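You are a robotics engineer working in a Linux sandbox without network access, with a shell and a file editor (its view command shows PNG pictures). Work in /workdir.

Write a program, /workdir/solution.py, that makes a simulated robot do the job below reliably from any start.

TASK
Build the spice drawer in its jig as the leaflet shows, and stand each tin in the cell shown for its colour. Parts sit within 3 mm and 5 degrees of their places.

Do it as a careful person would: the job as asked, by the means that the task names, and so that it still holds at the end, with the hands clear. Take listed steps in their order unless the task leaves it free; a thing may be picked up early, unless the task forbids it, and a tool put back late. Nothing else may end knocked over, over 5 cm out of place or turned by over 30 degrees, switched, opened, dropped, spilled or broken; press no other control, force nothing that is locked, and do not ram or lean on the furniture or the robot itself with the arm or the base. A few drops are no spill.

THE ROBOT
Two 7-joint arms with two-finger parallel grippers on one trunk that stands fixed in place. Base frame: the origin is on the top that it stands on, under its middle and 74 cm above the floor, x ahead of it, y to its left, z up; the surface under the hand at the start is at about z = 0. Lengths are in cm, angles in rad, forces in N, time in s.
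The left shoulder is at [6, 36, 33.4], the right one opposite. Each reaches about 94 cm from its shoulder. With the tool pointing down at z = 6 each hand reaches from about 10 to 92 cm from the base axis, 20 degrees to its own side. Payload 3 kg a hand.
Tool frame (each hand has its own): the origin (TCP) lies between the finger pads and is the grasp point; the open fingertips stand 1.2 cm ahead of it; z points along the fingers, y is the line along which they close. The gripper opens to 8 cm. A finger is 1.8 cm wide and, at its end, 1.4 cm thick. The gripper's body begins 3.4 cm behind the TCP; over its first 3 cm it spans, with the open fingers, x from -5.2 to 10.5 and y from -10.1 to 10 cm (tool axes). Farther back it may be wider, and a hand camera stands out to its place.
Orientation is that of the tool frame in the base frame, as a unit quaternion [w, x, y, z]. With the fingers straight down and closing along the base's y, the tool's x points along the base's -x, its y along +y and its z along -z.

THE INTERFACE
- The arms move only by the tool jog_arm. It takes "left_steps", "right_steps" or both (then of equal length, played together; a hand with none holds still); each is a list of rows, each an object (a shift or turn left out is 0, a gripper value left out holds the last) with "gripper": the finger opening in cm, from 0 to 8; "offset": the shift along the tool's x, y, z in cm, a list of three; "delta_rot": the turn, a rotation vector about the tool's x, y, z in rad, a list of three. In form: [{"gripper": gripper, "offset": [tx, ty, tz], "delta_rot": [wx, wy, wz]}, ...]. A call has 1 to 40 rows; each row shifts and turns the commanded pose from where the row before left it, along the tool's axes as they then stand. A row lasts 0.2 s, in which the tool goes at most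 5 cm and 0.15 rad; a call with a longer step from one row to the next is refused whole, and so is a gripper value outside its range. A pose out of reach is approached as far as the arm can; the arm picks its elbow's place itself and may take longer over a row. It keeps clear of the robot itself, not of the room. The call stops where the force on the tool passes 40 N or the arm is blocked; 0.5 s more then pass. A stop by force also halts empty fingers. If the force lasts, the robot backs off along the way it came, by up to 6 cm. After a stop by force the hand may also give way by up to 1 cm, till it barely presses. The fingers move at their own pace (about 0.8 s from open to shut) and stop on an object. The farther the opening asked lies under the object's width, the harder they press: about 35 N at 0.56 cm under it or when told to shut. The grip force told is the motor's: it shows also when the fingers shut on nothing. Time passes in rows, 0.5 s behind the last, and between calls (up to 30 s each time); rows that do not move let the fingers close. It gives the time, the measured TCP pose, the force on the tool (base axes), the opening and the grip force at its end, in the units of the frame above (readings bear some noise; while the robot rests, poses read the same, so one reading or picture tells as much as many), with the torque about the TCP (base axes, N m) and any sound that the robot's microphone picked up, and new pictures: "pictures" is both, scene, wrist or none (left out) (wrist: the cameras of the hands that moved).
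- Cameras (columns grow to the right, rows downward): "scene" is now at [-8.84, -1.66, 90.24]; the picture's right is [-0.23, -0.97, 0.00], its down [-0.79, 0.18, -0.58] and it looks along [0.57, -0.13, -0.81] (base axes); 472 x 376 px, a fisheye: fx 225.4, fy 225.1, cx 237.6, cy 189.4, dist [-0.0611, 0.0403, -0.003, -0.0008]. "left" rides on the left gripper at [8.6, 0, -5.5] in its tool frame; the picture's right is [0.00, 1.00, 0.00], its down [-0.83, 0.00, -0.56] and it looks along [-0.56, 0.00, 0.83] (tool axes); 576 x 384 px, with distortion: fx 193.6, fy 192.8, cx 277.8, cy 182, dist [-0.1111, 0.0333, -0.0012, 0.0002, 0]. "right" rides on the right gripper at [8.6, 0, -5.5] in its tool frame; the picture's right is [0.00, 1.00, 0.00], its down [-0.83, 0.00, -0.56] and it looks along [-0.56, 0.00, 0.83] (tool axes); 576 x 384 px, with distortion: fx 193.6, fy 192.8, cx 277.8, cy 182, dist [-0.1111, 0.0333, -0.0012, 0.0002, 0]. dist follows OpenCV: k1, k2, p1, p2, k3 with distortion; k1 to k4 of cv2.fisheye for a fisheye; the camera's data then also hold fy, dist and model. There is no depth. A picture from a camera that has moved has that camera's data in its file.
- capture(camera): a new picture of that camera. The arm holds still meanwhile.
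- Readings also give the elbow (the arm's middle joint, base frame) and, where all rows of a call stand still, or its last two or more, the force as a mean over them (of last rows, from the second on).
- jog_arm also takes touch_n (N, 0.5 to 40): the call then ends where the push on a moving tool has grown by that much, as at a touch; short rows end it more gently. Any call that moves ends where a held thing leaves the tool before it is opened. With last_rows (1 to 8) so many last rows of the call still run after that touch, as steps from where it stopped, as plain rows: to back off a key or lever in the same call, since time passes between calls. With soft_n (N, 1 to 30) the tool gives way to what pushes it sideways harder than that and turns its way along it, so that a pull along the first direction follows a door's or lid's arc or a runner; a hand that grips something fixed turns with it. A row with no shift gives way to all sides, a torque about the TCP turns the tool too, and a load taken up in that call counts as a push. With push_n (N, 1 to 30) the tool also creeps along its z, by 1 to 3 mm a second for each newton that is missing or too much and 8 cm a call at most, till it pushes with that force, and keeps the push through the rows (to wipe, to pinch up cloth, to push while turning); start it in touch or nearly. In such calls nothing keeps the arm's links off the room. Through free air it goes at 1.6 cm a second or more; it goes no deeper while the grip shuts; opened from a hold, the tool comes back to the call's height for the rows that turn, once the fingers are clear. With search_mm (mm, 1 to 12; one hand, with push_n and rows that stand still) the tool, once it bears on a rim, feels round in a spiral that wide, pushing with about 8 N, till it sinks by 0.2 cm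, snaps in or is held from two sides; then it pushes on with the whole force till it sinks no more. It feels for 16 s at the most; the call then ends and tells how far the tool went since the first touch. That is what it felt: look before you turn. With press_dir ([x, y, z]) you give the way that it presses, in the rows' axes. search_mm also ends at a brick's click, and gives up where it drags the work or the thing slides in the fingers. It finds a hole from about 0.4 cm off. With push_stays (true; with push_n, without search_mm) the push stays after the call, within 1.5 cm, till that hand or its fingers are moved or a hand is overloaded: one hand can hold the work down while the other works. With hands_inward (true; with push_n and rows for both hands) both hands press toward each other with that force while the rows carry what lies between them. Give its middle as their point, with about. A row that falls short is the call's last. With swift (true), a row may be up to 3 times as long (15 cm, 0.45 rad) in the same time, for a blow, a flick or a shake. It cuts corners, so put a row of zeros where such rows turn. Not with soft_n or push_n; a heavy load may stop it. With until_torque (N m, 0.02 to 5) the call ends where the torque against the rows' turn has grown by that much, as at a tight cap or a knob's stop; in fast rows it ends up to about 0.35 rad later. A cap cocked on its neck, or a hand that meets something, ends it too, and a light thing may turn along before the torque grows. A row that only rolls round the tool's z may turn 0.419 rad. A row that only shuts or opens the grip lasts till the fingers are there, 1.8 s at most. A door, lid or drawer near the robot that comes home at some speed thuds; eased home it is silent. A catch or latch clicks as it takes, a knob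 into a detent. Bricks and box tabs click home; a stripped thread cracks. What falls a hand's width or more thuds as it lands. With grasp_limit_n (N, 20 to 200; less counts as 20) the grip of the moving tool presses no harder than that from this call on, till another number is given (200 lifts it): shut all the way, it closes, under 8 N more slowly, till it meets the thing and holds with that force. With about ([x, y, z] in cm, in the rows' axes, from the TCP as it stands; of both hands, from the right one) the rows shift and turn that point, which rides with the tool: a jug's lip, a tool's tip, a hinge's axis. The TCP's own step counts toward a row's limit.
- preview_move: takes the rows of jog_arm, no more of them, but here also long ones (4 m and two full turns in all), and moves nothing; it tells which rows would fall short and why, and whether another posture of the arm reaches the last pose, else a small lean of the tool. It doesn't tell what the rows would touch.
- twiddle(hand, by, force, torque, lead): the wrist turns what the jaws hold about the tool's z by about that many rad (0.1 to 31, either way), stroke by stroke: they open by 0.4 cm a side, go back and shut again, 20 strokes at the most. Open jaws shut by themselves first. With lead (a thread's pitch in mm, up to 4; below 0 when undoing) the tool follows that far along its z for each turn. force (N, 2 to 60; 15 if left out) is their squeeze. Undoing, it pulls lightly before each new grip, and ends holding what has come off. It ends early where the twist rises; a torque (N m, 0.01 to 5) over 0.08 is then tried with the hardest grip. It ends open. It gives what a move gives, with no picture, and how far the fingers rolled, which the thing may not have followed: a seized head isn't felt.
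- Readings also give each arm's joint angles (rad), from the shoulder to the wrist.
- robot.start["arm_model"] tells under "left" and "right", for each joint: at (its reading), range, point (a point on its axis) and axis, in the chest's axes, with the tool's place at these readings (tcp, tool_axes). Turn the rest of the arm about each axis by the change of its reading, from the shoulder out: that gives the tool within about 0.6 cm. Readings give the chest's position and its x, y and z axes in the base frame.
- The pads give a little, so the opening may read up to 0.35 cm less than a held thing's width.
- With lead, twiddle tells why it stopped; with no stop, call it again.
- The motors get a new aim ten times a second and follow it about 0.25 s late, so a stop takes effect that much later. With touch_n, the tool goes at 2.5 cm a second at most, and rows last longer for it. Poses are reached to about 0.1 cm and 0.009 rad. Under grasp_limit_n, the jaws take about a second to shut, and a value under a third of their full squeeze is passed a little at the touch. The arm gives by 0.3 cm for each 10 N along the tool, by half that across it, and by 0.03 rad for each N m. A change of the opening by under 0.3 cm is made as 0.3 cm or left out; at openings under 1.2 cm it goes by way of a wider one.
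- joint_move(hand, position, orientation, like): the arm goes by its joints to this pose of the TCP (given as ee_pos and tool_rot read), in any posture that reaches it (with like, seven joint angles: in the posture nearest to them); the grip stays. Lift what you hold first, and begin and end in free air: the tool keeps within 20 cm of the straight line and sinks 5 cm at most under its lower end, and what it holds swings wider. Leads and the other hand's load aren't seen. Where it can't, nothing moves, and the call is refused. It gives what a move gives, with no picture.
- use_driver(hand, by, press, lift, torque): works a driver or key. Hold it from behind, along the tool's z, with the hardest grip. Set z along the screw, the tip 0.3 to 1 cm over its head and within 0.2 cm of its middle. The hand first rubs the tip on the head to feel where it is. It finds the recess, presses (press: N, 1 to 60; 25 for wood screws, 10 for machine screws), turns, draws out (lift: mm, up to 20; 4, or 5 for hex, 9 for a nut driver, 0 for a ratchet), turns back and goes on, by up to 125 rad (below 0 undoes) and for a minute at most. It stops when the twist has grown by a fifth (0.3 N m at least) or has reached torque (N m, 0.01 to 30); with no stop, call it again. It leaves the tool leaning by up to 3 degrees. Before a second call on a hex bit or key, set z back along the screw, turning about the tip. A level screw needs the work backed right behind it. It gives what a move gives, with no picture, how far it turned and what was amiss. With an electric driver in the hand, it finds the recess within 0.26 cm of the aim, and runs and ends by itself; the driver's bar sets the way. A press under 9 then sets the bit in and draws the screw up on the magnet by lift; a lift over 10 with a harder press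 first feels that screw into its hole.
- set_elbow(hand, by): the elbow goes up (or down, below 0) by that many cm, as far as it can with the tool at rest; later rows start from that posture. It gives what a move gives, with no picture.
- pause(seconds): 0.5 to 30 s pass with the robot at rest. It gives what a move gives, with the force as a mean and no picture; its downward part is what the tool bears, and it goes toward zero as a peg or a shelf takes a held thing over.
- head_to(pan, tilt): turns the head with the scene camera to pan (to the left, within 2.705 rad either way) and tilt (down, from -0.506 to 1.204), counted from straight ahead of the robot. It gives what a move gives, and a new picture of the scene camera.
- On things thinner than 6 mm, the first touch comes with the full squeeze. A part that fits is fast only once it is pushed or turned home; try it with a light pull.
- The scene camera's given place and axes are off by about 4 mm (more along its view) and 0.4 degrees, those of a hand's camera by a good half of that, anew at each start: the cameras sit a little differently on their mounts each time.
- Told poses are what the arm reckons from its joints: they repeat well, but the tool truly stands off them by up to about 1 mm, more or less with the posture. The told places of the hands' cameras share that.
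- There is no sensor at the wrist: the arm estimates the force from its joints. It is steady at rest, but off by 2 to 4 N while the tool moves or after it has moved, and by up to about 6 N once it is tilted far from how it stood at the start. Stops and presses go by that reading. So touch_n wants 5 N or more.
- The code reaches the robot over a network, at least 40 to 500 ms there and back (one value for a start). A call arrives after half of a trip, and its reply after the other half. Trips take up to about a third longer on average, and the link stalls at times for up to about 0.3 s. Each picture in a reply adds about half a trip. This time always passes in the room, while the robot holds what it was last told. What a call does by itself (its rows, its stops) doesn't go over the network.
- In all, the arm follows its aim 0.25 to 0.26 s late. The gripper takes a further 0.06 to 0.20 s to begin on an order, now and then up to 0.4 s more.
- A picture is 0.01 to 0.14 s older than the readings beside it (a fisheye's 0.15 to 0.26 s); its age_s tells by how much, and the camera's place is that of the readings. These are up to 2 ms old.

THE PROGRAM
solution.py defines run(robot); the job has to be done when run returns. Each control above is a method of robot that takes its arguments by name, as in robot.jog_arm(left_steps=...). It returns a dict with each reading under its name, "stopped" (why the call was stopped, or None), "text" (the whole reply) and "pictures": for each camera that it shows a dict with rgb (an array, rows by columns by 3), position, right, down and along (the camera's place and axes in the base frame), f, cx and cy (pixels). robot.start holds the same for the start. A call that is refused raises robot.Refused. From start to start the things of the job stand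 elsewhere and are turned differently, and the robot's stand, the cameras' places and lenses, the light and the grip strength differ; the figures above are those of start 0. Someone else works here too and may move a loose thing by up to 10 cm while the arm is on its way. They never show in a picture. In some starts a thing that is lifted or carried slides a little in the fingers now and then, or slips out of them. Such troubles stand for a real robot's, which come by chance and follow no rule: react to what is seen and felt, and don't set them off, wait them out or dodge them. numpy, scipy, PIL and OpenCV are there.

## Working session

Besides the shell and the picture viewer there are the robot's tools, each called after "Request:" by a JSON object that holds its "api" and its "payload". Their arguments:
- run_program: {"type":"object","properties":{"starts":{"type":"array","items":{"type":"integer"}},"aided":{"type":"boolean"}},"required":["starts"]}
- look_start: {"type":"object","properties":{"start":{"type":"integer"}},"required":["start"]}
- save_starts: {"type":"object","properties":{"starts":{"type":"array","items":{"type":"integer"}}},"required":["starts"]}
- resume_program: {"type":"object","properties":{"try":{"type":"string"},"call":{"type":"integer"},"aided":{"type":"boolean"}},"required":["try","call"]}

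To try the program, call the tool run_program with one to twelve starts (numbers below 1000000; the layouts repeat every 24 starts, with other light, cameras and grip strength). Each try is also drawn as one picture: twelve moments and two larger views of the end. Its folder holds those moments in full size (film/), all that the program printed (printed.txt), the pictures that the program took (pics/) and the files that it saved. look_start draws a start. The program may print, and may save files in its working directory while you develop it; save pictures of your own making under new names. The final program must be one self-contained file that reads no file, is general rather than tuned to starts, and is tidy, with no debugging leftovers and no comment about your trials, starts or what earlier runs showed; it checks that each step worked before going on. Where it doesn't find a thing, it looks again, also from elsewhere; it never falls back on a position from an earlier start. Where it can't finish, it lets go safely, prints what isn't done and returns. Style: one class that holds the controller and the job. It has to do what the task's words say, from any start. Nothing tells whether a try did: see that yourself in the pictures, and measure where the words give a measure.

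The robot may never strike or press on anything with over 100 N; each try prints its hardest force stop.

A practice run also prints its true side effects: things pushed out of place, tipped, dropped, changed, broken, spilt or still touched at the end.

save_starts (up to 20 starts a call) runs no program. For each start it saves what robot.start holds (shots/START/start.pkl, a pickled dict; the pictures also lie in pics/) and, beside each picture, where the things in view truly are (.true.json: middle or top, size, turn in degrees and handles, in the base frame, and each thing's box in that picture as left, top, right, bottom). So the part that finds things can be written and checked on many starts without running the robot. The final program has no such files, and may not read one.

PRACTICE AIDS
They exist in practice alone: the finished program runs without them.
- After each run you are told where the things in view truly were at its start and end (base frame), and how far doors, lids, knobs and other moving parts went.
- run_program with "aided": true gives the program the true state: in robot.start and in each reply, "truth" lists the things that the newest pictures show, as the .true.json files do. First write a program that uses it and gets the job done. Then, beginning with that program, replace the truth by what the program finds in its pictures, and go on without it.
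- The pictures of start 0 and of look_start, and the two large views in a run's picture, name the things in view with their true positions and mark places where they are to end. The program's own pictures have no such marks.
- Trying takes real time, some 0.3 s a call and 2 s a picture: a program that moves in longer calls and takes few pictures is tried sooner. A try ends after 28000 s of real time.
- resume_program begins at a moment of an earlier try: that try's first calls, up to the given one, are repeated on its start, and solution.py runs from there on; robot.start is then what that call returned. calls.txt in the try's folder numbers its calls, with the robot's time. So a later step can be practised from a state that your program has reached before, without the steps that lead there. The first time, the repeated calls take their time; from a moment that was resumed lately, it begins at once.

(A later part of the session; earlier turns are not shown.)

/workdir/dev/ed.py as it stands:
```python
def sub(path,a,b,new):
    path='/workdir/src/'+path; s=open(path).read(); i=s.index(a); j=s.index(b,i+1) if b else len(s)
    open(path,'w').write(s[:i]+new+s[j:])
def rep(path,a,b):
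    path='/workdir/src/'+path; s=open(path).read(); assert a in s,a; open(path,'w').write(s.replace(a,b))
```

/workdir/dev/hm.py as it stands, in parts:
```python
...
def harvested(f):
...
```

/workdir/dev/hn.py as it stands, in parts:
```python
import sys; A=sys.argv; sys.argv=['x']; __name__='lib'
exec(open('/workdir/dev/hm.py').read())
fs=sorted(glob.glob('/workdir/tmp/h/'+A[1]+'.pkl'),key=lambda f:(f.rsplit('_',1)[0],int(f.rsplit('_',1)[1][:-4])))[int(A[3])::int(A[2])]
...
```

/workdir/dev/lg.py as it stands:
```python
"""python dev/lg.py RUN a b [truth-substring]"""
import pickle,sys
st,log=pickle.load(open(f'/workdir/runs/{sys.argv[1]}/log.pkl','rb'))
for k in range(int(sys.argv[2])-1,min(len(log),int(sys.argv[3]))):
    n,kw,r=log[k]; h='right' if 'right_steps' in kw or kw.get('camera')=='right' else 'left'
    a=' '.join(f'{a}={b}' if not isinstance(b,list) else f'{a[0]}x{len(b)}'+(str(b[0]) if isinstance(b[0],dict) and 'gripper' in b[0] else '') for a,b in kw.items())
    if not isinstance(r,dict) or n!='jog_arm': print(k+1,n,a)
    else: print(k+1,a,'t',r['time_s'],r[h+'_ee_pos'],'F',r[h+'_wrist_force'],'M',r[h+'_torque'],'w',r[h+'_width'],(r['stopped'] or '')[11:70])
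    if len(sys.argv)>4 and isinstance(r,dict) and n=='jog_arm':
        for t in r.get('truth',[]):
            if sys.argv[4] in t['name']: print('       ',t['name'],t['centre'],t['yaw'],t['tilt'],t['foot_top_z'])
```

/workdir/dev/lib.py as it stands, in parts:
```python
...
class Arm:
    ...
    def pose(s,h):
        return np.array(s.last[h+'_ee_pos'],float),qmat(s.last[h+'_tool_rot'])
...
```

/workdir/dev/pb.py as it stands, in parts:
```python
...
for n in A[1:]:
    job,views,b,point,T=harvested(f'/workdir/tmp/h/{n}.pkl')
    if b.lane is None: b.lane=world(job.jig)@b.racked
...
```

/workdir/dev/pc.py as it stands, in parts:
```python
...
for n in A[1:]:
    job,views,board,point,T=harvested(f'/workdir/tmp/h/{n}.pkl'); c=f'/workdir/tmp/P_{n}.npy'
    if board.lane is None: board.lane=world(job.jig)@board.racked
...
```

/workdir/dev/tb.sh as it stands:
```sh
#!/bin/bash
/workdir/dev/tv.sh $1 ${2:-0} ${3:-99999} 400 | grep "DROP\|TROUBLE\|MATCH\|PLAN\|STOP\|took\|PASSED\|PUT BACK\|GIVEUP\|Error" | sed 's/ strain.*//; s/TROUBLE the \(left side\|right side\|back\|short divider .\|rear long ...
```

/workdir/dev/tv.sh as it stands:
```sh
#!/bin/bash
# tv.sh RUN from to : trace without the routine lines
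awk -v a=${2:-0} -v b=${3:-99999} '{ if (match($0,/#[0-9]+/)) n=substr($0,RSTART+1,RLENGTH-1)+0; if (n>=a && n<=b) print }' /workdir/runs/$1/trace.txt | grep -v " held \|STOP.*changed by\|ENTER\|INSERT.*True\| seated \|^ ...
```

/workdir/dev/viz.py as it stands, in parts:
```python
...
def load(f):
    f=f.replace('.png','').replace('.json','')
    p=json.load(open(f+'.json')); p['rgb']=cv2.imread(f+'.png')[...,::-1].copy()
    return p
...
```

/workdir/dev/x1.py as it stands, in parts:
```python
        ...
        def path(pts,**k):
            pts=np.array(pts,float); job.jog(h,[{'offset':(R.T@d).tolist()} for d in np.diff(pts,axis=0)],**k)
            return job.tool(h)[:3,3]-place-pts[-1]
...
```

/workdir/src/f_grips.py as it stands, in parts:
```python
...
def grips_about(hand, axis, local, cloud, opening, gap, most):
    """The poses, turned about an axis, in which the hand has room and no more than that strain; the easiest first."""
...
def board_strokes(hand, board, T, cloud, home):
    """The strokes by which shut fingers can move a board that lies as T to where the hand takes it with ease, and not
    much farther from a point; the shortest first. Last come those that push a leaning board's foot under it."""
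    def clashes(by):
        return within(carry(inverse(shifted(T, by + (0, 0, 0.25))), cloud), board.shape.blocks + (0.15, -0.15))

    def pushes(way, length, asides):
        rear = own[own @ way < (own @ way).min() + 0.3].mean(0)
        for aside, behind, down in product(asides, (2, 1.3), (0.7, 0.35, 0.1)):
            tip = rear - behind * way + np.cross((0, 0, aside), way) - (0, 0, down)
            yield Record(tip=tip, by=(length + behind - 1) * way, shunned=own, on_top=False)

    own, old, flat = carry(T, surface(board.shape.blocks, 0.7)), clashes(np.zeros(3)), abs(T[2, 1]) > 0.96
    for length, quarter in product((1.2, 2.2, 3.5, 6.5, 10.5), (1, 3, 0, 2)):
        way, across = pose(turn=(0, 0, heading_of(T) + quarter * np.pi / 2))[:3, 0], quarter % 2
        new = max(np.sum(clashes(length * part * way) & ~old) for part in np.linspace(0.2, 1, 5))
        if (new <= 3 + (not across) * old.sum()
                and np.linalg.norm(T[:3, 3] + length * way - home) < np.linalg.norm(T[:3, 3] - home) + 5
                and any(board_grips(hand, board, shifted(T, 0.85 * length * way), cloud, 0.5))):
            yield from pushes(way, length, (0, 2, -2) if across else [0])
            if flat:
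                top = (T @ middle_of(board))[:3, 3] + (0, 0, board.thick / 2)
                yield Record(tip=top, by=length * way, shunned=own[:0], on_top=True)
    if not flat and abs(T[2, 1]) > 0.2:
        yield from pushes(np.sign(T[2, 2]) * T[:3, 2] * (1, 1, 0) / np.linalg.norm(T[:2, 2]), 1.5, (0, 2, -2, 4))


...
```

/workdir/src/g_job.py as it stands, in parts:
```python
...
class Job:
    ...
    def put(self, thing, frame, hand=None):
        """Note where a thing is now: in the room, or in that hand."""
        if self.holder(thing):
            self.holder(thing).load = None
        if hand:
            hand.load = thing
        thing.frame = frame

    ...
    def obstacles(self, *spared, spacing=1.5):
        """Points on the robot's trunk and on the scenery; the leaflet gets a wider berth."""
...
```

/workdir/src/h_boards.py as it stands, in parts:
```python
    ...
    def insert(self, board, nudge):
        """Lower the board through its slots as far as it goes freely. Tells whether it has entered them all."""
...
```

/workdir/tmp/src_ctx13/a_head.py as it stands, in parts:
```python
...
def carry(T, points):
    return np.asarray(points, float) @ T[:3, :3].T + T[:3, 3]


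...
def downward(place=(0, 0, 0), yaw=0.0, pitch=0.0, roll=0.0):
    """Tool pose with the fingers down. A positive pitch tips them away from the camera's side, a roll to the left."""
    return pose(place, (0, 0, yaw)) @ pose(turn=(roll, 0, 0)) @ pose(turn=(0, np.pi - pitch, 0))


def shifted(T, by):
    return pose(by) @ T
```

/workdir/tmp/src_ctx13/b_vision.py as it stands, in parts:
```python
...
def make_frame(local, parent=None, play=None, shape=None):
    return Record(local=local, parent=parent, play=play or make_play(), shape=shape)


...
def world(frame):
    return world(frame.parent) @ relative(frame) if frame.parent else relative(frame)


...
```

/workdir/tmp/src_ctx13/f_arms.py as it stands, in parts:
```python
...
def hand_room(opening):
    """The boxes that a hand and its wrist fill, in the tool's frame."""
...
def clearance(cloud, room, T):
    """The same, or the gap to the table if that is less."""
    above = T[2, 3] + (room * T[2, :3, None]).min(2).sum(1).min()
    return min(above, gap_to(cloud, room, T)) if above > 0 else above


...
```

```bash
cd /workdir && export OMP_NUM_THREADS=1 OPENBLAS_NUM_THREADS=1; cat > /tmp/d3.py <<'E'
import sys; A=sys.argv; sys.argv=['x']; __name__='x'
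exec(open('/workdir/dev/hm.py').read())
n='052_start93_76'
job,views,board,point,T=harvested(f'/workdir/tmp/h/{n}.pkl'); c=f'/workdir/tmp/P_{n}.npy'
T=np.load(c); job.put(board,make_frame(T,shape=board.shape)); cloud=job.obstacles(board,spacing=0.7); hand=job.left
bg=board_grips
def board_grips(*a): return iter(())
for s in board_strokes(hand,board,T,cloud,carry(world(job.jig),(9,0,0))):
    first=list(islice(grips_about(hand, pose(s.tip), downward((0,0,1.2)), np.r_[cloud, s.shunned], 0, 0.15, 0.9),12))
    print(s.tip.round(2),s.by.round(1),len(first),[round(min(clearance(cloud, hand_room(0), shifted(f, s.by * part)) for part in (.3,.6,1)),2) for f in first[:4]])
E
python /tmp/d3.py
```

```text
[35.63 25.7   1.2 ] [0.  2.5 0. ] 0 []
[35.63 25.7   1.55] [0.  2.5 0. ] 0 []
[35.63 25.7   1.8 ] [0.  2.5 0. ] 0 []
[35.63 26.4   1.2 ] [0.  1.8 0. ] 0 []
[35.63 26.4   1.55] [0.  1.8 0. ] 0 []
[35.63 26.4   1.8 ] [0.  1.8 0. ] 0 []
[33.63 25.7   1.2 ] [0.  2.5 0. ] 0 []
[33.63 25.7   1.55] [0.  2.5 0. ] 0 []
[33.63 25.7   1.8 ] [0.  2.5 0. ] 0 []
[33.63 26.4   1.2 ] [0.  1.8 0. ] 0 []
[33.63 26.4   1.55] [0.  1.8 0. ] 0 []
[33.63 26.4   1.8 ] [0.  1.8 0. ] 0 []
[37.63 25.7   1.2 ] [0.  2.5 0. ] 0 []
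[37.63 25.7   1.55] [0.  2.5 0. ] 0 []
[37.63 25.7   1.8 ] [0.  2.5 0. ] 0 []
[37.63 26.4   1.2 ] [0.  1.8 0. ] 0 []
[37.63 26.4   1.55] [0.  1.8 0. ] 0 []
[37.63 26.4   1.8 ] [0.  1.8 0. ] 0 []
[31.63 25.7   1.2 ] [0.  2.5 0. ] 0 []
[31.63 25.7   1.55] [0.  2.5 0. ] 0 []
[31.63 25.7   1.8 ] [0.  2.5 0. ] 0 []
[31.63 26.4   1.2 ] [0.  1.8 0. ] 0 []
[31.63 26.4   1.55] [0.  1.8 0. ] 0 []
[31.63 26.4   1.8 ] [0.  1.8 0. ] 0 []
```

```bash
cd /workdir && export OMP_NUM_THREADS=1 OPENBLAS_NUM_THREADS=1; cat > /tmp/e10.py <<'E'
import sys; sys.path.insert(0,'/workdir/dev')
from ed import *
rep('f_grips.py', "product(asides, (2, 1.3), (0.7, 0.35, 0.1)):", "product(asides, (2, 1.3), (0.7, 0.35, 0.1) if flat else (0.7, 0.2, -0.3)):")
rep('f_grips.py', "1.5, (0, 2, -2, 4))", "1.5, (0, 2.5, -2.5, 5, -5))")
E
python /tmp/e10.py; ./mk.sh dev/spy.py dev/res.py; python /tmp/d3.py | grep -v " 0 \[\]"
```

```text
[35.63 25.7   2.2 ] [0.  2.5 0. ] 7 [np.float64(0.4), np.float64(0.4), np.float64(0.26), np.float64(0.33)]
[35.63 26.4   2.2 ] [0.  1.8 0. ] 4 [np.float64(0.4), np.float64(0.4), np.float64(0.33), np.float64(0.4)]
[38.13 25.7   2.2 ] [0.  2.5 0. ] 12 [np.float64(0.26), np.float64(0.36), np.float64(0.38), np.float64(0.4)]
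[38.13 26.4   2.2 ] [0.  1.8 0. ] 9 [np.float64(0.29), np.float64(0.4), np.float64(0.4), np.float64(0.4)]
[40.63 25.7   1.2 ] [0.  2.5 0. ] 2 [np.float64(0.0), np.float64(0.0)]
[40.63 25.7   1.7 ] [0.  2.5 0. ] 2 [np.float64(0.0), np.float64(0.0)]
[40.63 25.7   2.2 ] [0.  2.5 0. ] 12 [np.float64(0.4), np.float64(0.4), np.float64(0.27), np.float64(0.36)]
[40.63 26.4   2.2 ] [0.  1.8 0. ] 12 [np.float64(0.21), np.float64(0.4), np.float64(0.4), np.float64(0.37)]
```

Request:
{"api": "resume_program", "payload": {"try": "052_start93", "call": 75, "aided": true}}

```text
start 93: the program ran to its end; ended at 570 s after 157 calls; force stops 1, the hardest at 40 N; side effects: none; picture: runs/057_start93/film.png
truly, at the start (base frame, cm): drawer side middle [37.1, 28.5, 3.2], turned 0.0 degrees; drawer side middle [37.1, 32.2, 3.2], turned 0.0 degrees; drawer back middle [37.5, 35.9, 3.2], turned 0.0 degrees; long divider middle [37.5, 39.6, 2.4], turned 0.0 degrees; long divider middle [37.5, 43.3, 2.4], turned 0.0 degrees; short divider middle [29.0, 47.0, 2.4], turned 0.0 degrees; short divider middle [29.0, 50.7, 2.4], turned 0.0 degrees; short divider middle [45.9, 47.0, 2.4], turned 0.0 degrees; short divider middle [45.9, 50.7, 2.4], turned 0.0 degrees; paprika tin middle [21.0, -34.3, 3.5], turned -82.0 degrees; sage tin middle [49.3, -25.8, 3.5], turned -26.0 degrees; turmeric tin middle [14.9, -2.9, 3.5], turned -167.0 degrees; pepper tin middle [34.2, -29.4, 3.5], turned 30.0 degrees; mace tin middle [39.6, -21.3, 3.5], turned -121.0 degrees; juniper tin middle [58.2, -28.0, 3.5], turned -109.0 degrees; salt tin middle [30.2, -15.0, 3.5], turned -162.0 degrees
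truly, at the end (base frame, cm): drawer side middle [37.3, 28.5, 3.2], turned 0.0 degrees; drawer side middle [37.1, 32.1, 3.2], turned 0.0 degrees; drawer back middle [37.5, 35.9, 3.2], turned 0.0 degrees; long divider middle [37.5, 39.6, 2.4], turned 0.0 degrees; long divider middle [37.5, 43.3, 2.4], turned 0.0 degrees; short divider middle [29.0, 47.0, 2.4], turned 0.0 degrees; short divider middle [29.0, 50.7, 2.4], turned 0.0 degrees; short divider middle [45.9, 47.0, 2.4], turned 0.0 degrees; short divider middle [45.9, 50.7, 2.4], turned 0.0 degrees; paprika tin middle [21.0, -34.3, 3.5], turned -82.0 degrees; sage tin middle [49.3, -25.8, 3.5], turned -26.0 degrees; turmeric tin middle [14.9, -2.9, 3.5], turned -167.0 degrees; pepper tin middle [34.2, -29.4, 3.5], turned 30.0 degrees; mace tin middle [39.6, -21.3, 3.5], turned -121.0 degrees; juniper tin middle [58.2, -28.0, 3.5], turned -109.0 degrees; salt tin middle [30.2, -15.0, 3.5], turned -162.0 degrees
END|0|0|cpu 593||#23 left side has been moved aside|#46 left side has been moved aside|#69 left side has been moved aside|#92 left side has been moved aside|#115 left side has been moved aside|#136 left side is not between the fin|#157 left side is not between the fin|GIVEUP
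```

```bash
cd /workdir && ls && cat mk.sh && wc -l src/*.py && dev/tb.sh 057_start93 | tail -60
```

```text
dev
mk.sh
pics
runs
shots
solution.py
src
start0
tmp
#!/bin/bash
cd /workdir; cat src/[a-z]_*.py "$@" > solution.py; python -m pyflakes solution.py 2>/dev/null; python -c "import solution"
    57 src/a_head.py
   300 src/b_vision.py
   123 src/c_kit.py
   119 src/d_tins.py
    30 src/e_leaflet.py
   130 src/f_arms.py
   237 src/f_fallen.py
   146 src/f_grips.py
   463 src/g_job.py
   286 src/h_boards.py
   247 src/i_tins.py
  2138 total
#13 M 0.65 [37.17 29.88 3.4] y-0 t44 T[37.2 29.9 3.5] y0.0 t44
#16 P [31.37 -0.33 3.4 -1.76 0. 0.] open 0.0
#23 ! has been moved aside
#36 M 0.59 [37.14 29.91 3.39] y0 t43 T[37.2 29.9 3.4] y0.0 t43
#39 P [31.32 -0.33 3.35 -1.94 0. 0.] open 0.0
#46 ! has been moved aside
#59 M 0.59 [37.15 29.91 3.38] y0 t43 T[37.2 29.9 3.4] y0.0 t43
#62 P [31.32 -0.33 3.35 -2.11 0. 0.] open 0.0
#69 ! has been moved aside
#82 M 0.61 [37.2 29.91 3.41] y0 t43 T[37.2 29.9 3.4] y0.0 t43
#85 P [31.38 -0.33 3.37 -2.29 0. 0.] open 0.0
#92 ! has been moved aside
#105 M 0.61 [37.24 29.9 3.39] y0 t43 T[37.3 29.9 3.4] y0.0 t43
#108 P [31.41 -0.33 3.35 -2.46 0. 0.] open 0.0
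#115 ! has been moved aside
#128 M 0.68 [37.28 29.48 3.66] y0 t25 T[37.3 29.4 3.7] y0.0 t26
#131 P [30.69 -0.2 6.71 0.2 -0.6 0.32] open 3.8
 #134 STOP stopped in row 1 (left hand): the force on the tool passed its limit at 40 N (the readings are
#136 ! is not between the fingers
#149 M 0.68 [37.29 29.51 3.7] y-0 t26 T[37.3 29.5 3.7] y0.0 t27
#152 P [33.05 -0.18 6.6 0.18 -0.3 0.44] open 4.3
#157 ! is not between the fingers
```

```bash
cd /workdir && python dev/lg.py 057_start93 13 40 | cut -c1-260; cat src/h_boards.py
```

```text
13 capture camera=left
14 preview_move lx20
15 lx1{'gripper': 0.0} t 170.7 [46.09, 20.71, 20.93] F [-0.6, 1.1, 0.5] M [-0.17, -0.01, 0.13] w 0.0 
16 lx19 t 175.3 [35.67, 25.65, 8.41] F [0.0, -0.3, -0.2] M [-0.01, 0.11, 0.07] w 0.0 
17 lx8 touch_n=10 t 177.7 [35.63, 25.68, 4.87] F [0.1, -0.2, -0.5] M [-0.15, 0.14, 0.05] w 0.0 
18 lx13 touch_n=8 t 181.0 [35.65, 25.76, 3.45] F [-0.5, -0.4, 0.4] M [-0.12, 0.01, 0.14] w 0.0 
19 lx9 touch_n=14 t 183.1 [35.67, 26.68, 3.6] F [0.0, -2.0, 1.9] M [0.02, 0.08, -0.05] w 0.0 row 6 (left hand): the force on the tool changed by as much
20 lx6 touch_n=14 t 184.5 [35.64, 26.63, 3.55] F [-1.3, -4.2, 1.5] M [-0.02, 0.06, 0.04] w 0.0 row 4 (left hand): the force on the tool changed by as much
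21 lx6 touch_n=14 t 185.9 [35.64, 26.63, 3.57] F [-0.4, -3.1, 2.3] M [0.11, 0.01, 0.08] w 0.0 row 3 (left hand): the force on the tool changed by as much
22 lx1 t 187.0 [35.58, 26.36, 3.72] F [-0.2, -0.4, -0.7] M [-0.01, 0.06, -0.03] w 0.0 
23 lx5 t 188.8 [35.6, 26.41, 8.7] F [-0.2, -0.2, -0.3] M [-0.07, 0.03, 0.05] w 0.0 
24 lx1{'gripper': 0.0} t 189.8 [35.64, 26.37, 8.7] F [0.0, -0.2, -0.3] M [-0.07, 0.01, 0.04] w 0.0 
25 preview_move lx22
26 lx22 t 195.2 [34.31, 17.06, 20.99] F [-0.2, -0.3, 0.1] M [-0.04, 0.1, 0.02] w 0.0 
27 capture camera=left
28 preview_move lx7
29 lx7 t 198.1 [39.65, 31.8, 21.02] F [-0.4, -0.7, -0.7] M [-0.04, -0.01, 0.08] w 0.0 
30 capture camera=left
31 preview_move lx7
32 lx7 t 201.0 [49.05, 39.99, 21.02] F [-2.0, 0.0, 1.4] M [-0.11, -0.26, 0.04] w 0.0 
33 capture camera=left
34 preview_move lx7
35 lx7 t 203.9 [46.17, 20.21, 21.02] F [-1.8, 0.8, 1.6] M [-0.21, -0.22, 0.14] w 0.0 
36 capture camera=left
37 preview_move lx21
38 lx1{'gripper': 0.0} t 235.5 [46.18, 20.25, 21.02] F [-1.9, 0.9, 1.8] M [-0.19, -0.21, 0.14] w 0.0 
39 lx20 t 240.3 [35.6, 25.77, 8.38] F [-0.9, -0.1, 0.1] M [0.01, -0.05, 0.07] w 0.0 
40 lx8 touch_n=10 t 242.7 [35.55, 25.71, 4.78] F [-0.3, -0.1, -0.2] M [-0.02, -0.01, -0.01] w 0.0 
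    # ------------------------------------------------------------ boards: from the rack into the drawer

    def rack(self, board, x):
        """Suppose the board to stand upright in its lane, that far along."""
        self.put(board, make_frame(pose((x, *board.racked[1:3, 3])), self.jig, make_play(RACKED), board.shape))
        board.lane, board.astray, board.balks = world(board.frame), False, 0

    def grip_pose(self, board, along, pitch=0.0):
        T = self.pose_of(board)
        return downward(carry(T, (along, 0, board.height - 0.6)), yaw_of(T), pitch)

    def sight_racked(self, board, along, pitch=0.0):
        """Hover over a board in the rack and see where it stands. Gives the pose to grip it in."""
        hand = self.left
        self.grip(hand, board.thick + 1.4)
        self.travel(hand, shifted(self.grip_pose(board, along, pitch), (0, 0, 4.5)), 14)
        view, x = self.look(hand), relative(board.frame)[0, 3]
        for reach in (1.5, 10):
            self.rack(board, x)
            self.stage([view], [board.frame])
            search([view], board.frame, grid([0], span(0.25, 0.05), [0], [0], [0], [0]), 1.0)
            view.bodies = [make_frame(pose(), board.frame, shape=crosswise(board.shape))]
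            search([view], view.bodies[0], grid(span(reach, 0.05), [0], [0], [0], [0], [0]), 1.0, board.frame, reach / 3)
            view.bodies = [board.frame]
            fit([view], [board.frame.play])
            if found_share(board.frame) > 0.45:
                return self.grip_pose(board, along, pitch)
        self.rack(board, x)
        return self.lose(board, 'is not in its lane')

    def draw_out(self, board):
        """Slide a board that stands too near the shoulder along its lane till the upright hand reaches it."""
        hand, along = self.left, min(board.half - 1.4, 6.5)
        lane = world(board.frame)[:3, 0]
        start = carry(world(board.frame), (board.grip, 0, 0))
        by = next(d for d in np.arange(0, 60, 0.5) if np.linalg.norm((start + d * lane)[:2] - hand.shoulder) > 31)
        if by < 0.6:
            return
        radius = polar(hand, self.grip_pose(board, along))[0]
        self.clasp(hand, board, self.sight_racked(board, along, -0.05 * max(32 - radius, 0)), board.thick)
        before = self.tool(hand)[:3, 3]
        slid = self.slide(hand, by * lane + (0, 0, 0.1), 0.5, touch_n=15)
        board.frame.local = board.frame.local @ pose(((self.tool(hand)[:3, 3] - before) @ lane, 0, 0))
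        self.release(hand, board.thick + 1.4, 4)
        if not slid:
            raise RuntimeError(f'the {board.name} sticks in its lane')

    def take_board(self, board):
        hand = self.left
        self.draw_out(board)
        self.clasp(hand, board, self.sight_racked(board, board.grip), board.thick)
        x, _, z = carry(inverse(self.tool(hand)), world(board.frame)[:3, 3])
        self.put(board, make_frame(pose((x, 0, z), (0, np.pi, 0)), play=make_play(HELD), shape=board.shape), hand)
        board.lane, board.astray = self.pose_of(board), True
        view = self.look(hand)
        self.sight_held(hand, [view], [])
        board.marks = top_marks(board, view)
        self.to_height(hand, 12, 1.5)

    def sight_held(self, hand, views, built):
        """Measure the thing in the hand and what is built in the same pictures."""
        held = hand.load.frame
        self.stage(views, built)
        for view in views:
            view.bodies.append(make_frame(held.local, view.tool, held.play, held.shape))
        fit(views, [frame.play for frame in [held, hand.mount] + built + [view.tool for view in views]], (5, 4, 3, 2))

    def sits_level(self, board, view):
        """Whether the board is still level in the fingers. Notes how far it has slid down in them. On every fourth
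        try the picture isn't asked, and touch alone decides."""
        if board.tries % 4 == 0:
            return True
        along, down, tilt = slip_of(board.marks, view)
        if abs(down - board.marks.slid) > 0.15:
            board.frame.local = shifted(board.frame.local, (0, 0, down - board.marks.slid))
            board.marks.slid = down
        return abs(along) < 0.22 and -0.25 < down < 0.65 and abs(tilt) < (0.035 if board.half > 10 else 0.135)

    def hosts(self, board):
        """The boards in the drawer that this one crosses."""
        return [host for host in self.boards if host.done and abs(host.seated[:3, 0] @ board.seated[:3, 0]) < 0.5]

    def slot_pose(self, board):
        """Where a board has to stand to meet the slots of those that it crosses."""
        nominal, crossings = world(self.jig) @ board.seated, []
        for host in self.hosts(board):
            point = np.array([carry(inverse(board.seated), host.seated[:3, 3])[0], 0, 3])
            moved = inverse(nominal) @ world(host.frame) @ inverse(host.seated) @ board.seated
            crossings.append((point[0], *(carry(moved, point) - point)[:2]))
        if len(crossings) < 2:
            return nominal
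        along, dx, dy = np.transpose(crossings)
        yaw, y = np.polyfit(along, dy, 1)
        return nominal @ pose((dx.mean(), y, 0), (0, 0, yaw))

    def over_slot(self, board, foot, nudge=(0, 0)):
        """The tool pose that holds the board's foot at that height, in line with its slots."""
        return self.slot_pose(board) @ pose((*nudge, foot - FLOOR)) @ inverse(relative(board.frame))

    def line_up(self, board, foot, nudge, views):
        """Bring the board's foot to that height, in line with its slots. Gives the shift that is still missing, or
        None where the board has moved in the fingers."""
        hand, ends = self.left, grid((-board.half, board.half), [0], [0])
        for tries in range(4):
            views = views + [self.look(hand)]
            if not self.sits_level(board, views[-1]):
                return None
            self.sight_held(hand, views, self.built())
            tool, goal = world(views[-1].tool), self.over_slot(board, foot, nudge)
            miss = carry(goal @ relative(board.frame), ends) - carry(tool @ relative(board.frame), ends)
            if tries == 3 or np.all(np.abs(miss) < (0.08, 0.08, 0.25)):
                return miss.mean(0)
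            above = shifted(goal, (0, 0, 0.7))
            self.jog(hand, rows_through([tool, above], 0.7) + rows_through([above, goal], 0.18))

    def enter(self, board, entry, nudge, views):
        """Line the board up over its slots and start it in them. Tells whether it went in level."""
        hand, miss = self.left, self.line_up(board, entry + 0.35, nudge, views)
        if miss is None:
            return False
        held = relative(board.frame)
        hover = shifted(self.tool(hand), miss * (0.6, 0.6, 1)) @ held
        way = [hover @ pose((x, 0, z), (0, pitch, 0)) @ inverse(held) for x, z, pitch in board.way_in]
        return self.move(hand, *way, step=0.13, touch_n=15) and self.sits_level(board, self.look(hand))

    def insert(self, board, nudge):
        """Lower the board through its slots as far as it goes freely. Tells whether it has entered them all."""
        hand, views = self.left, []
        hover = self.over_slot(board, board.entries[0][0] + 1.2, (board.entries[0][1], 0))
        if board.half > 12:
            self.travel(hand, hover @ pose((7, 0, 0)), 15)
            views = [self.look(hand)]
            self.move(hand, hover)
        else:
            self.travel(hand, hover, 15)
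        for k, (entry, shift) in enumerate(board.entries):
            if k and not self.to_height(hand, self.over_slot(board, entry + 0.35)[2, 3], 0.2, touch_n=12):
                return False
            if not self.enter(board, entry, np.add(nudge, (shift, 0)), views):
                return False
        end = self.over_slot(board, FLOOR + board.drop)[2, 3]
        self.to_height(hand, end, 0.2, touch_n=12)
        return self.tool(hand)[2, 3] < end + 0.6 or self.sits_level(board, self.look(hand))

    def press_home(self, board):
        """Press on a board with shut fingers, and feel whether its top is down where it belongs."""
        hand = self.left
        top = self.grip_pose(board, board.grip) @ pose((0, 0, -1.8))
        self.grip(hand, 0)
        if apart(self.tool(hand), top)[0] > 6 or apart(self.tool(hand), top)[1] > 0.1:
            self.travel(hand, shifted(top, (0, 0, 5)), 12)
        self.move(hand, shifted(top, (0, 0, 3)), shifted(top, (0, 0, 0.5)), step=0.4, touch_n=12)
        for force in (12, 28):
            touched = not self.to_height(hand, top[2, 3] - 0.3 - force / 20, 0.12, touch_n=force)
            seated = touched and -0.6 < self.tool(hand)[2, 3] - top[2, 3] < 0.25
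            if seated or not touched:
                break
        self.to_height(hand, 11)
        if not seated:
            self.lose(board, 'does not sit in its place')

    def seat(self, board):
        """Let go of a board that stands in its slots, and press it home."""
        held = self.holder(board)
        self.put(board, make_frame(board.seated, self.jig, make_play(SEATED), board.shape))
        if held:
            self.release(held, board.thick + 1.2, 11 - self.tool(held)[2, 3])
        self.press_home(board)
        board.done = True

    def mount_board(self, board):
        """Bring a board one step on: into its slots or, if it has gone astray, back to its lane."""
        if board.astray:
            return self.fetch_back(board)
        self.take_board(board)
        board.tries += 1
        if not self.insert(board, NUDGES[(board.tries - 1) % len(NUDGES)]):
            raise RuntimeError(f'the {board.name} does not go into its slots')
        return self.seat(board)

    # ------------------------------------------------------------ boards: back to the rack

    def pick_up(self, board):
        """Take a board from where it has fallen or, if the hand has no room there, shove it into the open."""
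        hand, T, cloud = self.left, world(board.frame), self.obstacles(board, spacing=0.7)
        for grip in islice(board_grips(hand, board, T, cloud), 40):
            if self.approach(hand, board, grip.pose, grip.opening):
                self.take(hand, board, grip.pose, grip.width, grip.held)
                self.move(hand, raised(self.tool(hand), 4), step=0.4)
                return board.tried.clear()
        for stroke in board_strokes(hand, board, T, cloud, carry(world(self.jig), (9, 0, 0))):
            self.shove(board, [hand], stroke, cloud)
        board.tried.clear()
        return self.lose(board, 'lies where no hand can take it')

    def pass_right(self, board):
        """Give the board's end to the right hand, which turns it upright."""
        left, right, held = self.left, self.right, relative(board.frame)
        roll = min((np.pi / 2, -np.pi / 2, np.pi), key=lambda roll: (
            HANDOVER @ pose(turn=(0, 0, roll)) @ inverse(held @ end_hold(board)))[2, 2])
        grip = HANDOVER @ pose(turn=(0, 0, roll))
        self.travel(left, grip @ inverse(held @ end_hold(board)), 27)
        self.grip(right, end_opening(board))
        self.travel(right, HANDOVER @ pose((0, 0, -7)), 27)
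        right.rolled = True
        self.move(right, self.tool(right) @ pose(turn=(0, 0, roll / 2)), grip @ pose((0, 0, -7)))
        self.clasp(right, board, grip, board.thick, grip @ pose((0, 0, -4)))
        self.put(board, make_frame(inverse(end_hold(board)), shape=board.shape), right)
        self.release(left, self.width(left) + 2, 7)
        self.unroll(right)

    def unroll(self, hand):
        """Turn a hand back about its fingers, after it was turned to take a board's end."""
        if hand.rolled:
            tool = self.tool(hand)
            roll = wrap(turn_of(inverse(HANDOVER) @ tool)[2] - 0.8) + 0.8
            self.move(hand, *[tool @ pose(turn=(0, 0, -roll * part)) for part in (0.5, 1)])
            hand.rolled = False

    def pass_left(self, board):
        """See how the right hand holds the board, and take it over by its top."""
        left, right = self.left, self.right
        self.grip(left, board.thick + 3)
        hover = shifted(self.grip_pose(board, min(board.grip, 0)), (0, 0, 5))
        views = [self.look_from(left, hover @ pose((0, y, z)), 27) for y, z in ((9, -2), (0, 0))]
        end = make_frame(self.pose_of(board) @ pose(end_hold(board)[:3, 3]), play=make_play((0.3, 0.2, 0.3, 0.02, 0.03, 0.01)))
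        body = make_frame(pose(-end_hold(board)[:3, 3]), end, shape=board.shape)
        self.stage(views, [body])
        search(views, body, grid(span(0.6, 0.2), span(0.3, 0.15), span(0.9, 0.15), [0], span(0.2, 0.01) - 0.1, [0]), 1.3, end)
        fit(views, [end.play])
        board.frame.local = inverse(self.tool(right)) @ world(body)
        local = downward((min(board.grip, 0), 0, board.height - 0.6))
        self.take(left, board, world(body) @ local, board.thick, inverse(local))
        self.grip(right, end_opening(board))
        self.move(right, self.tool(right) @ pose((0, 0, -7)), step=2)

    def put_back(self, board):
        """Stand the held board in its lane again, which levels it."""
        hand, lane = self.left, board.lane
        self.make_room_for(hand)
        if self.tool(hand)[2, 3] < 14:
            self.to_height(hand, 14, 0.4)
        goals = [lane @ pose((along, 0, 0)) @ inverse(relative(board.frame)) for along in (0, 2, 4, 6, 9)]
        for goal in sorted(goals, key=lambda T: max(strain(hand, T), 0.3))[:3]:
            if way := self.way_to(hand, shifted(goal, (0, 0, 6.5)), then=[goal]):
                break
        self.follow(hand, way)

        def lower(aside):
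            over = shifted(goal, aside * lane[:3, 1])
            self.move(hand, shifted(over, (0, 0, self.tool(hand)[2, 3] - over[2, 3] + 0.6)), step=0.3)
            if self.move(hand, shifted(over, (0, 0, -1)), step=0.2, touch_n=10) and self.tool(hand)[2, 3] > over[2, 3] + 0.5:
                raise RuntimeError(f'the {hand.name} hand does not reach down to the rack')
            return self.tool(hand)[2, 3] - over[2, 3]

        heights = {}
        for aside in (0, 0.15, -0.15, 0.3, -0.3):
            heights[aside] = lower(aside)
            if heights[aside] < max(0.5, max(heights.values()) - 0.8):
                break
            self.to_height(hand, goal[2, 3] + heights[aside] + 1.2, 0.4)
        else:
            if lower(min(heights, key=heights.get)) > max(heights.values()) - 0.8:
                raise RuntimeError(f'the {board.name} does not go into its lane')
        self.rack(board, (inverse(world(self.jig)) @ self.pose_of(board))[0, 3])
        self.release(hand, board.thick + 1.2)

    def fetch_back(self, board):
        """Bring a board back to its lane, unless it has fallen right into its slots. If that keeps failing, put it
        down to take it anew."""
        board.balks = board.balks + 1 if self.holder(board) else 0
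        if board.balks > 3:
            return self.let_go(self.holder(board))
        if not self.holder(board):
            offs = [inverse(world(self.jig) @ board.seated) @ world(board.frame) @ twin for twin in board.twins]
            if any(np.abs(off[:3, 3]).max() < 0.6 and np.linalg.norm(turn_of(off)) < 0.2 for off in offs):
                return self.seat(board)
            self.pick_up(board)
        if self.left.load and relative(board.frame)[2, 2] > -0.75:
            self.pass_right(board)
        if self.right.load:
            self.pass_left(board)
        self.put_back(board)
        for host in self.hosts(board):
            self.press_home(host)
```

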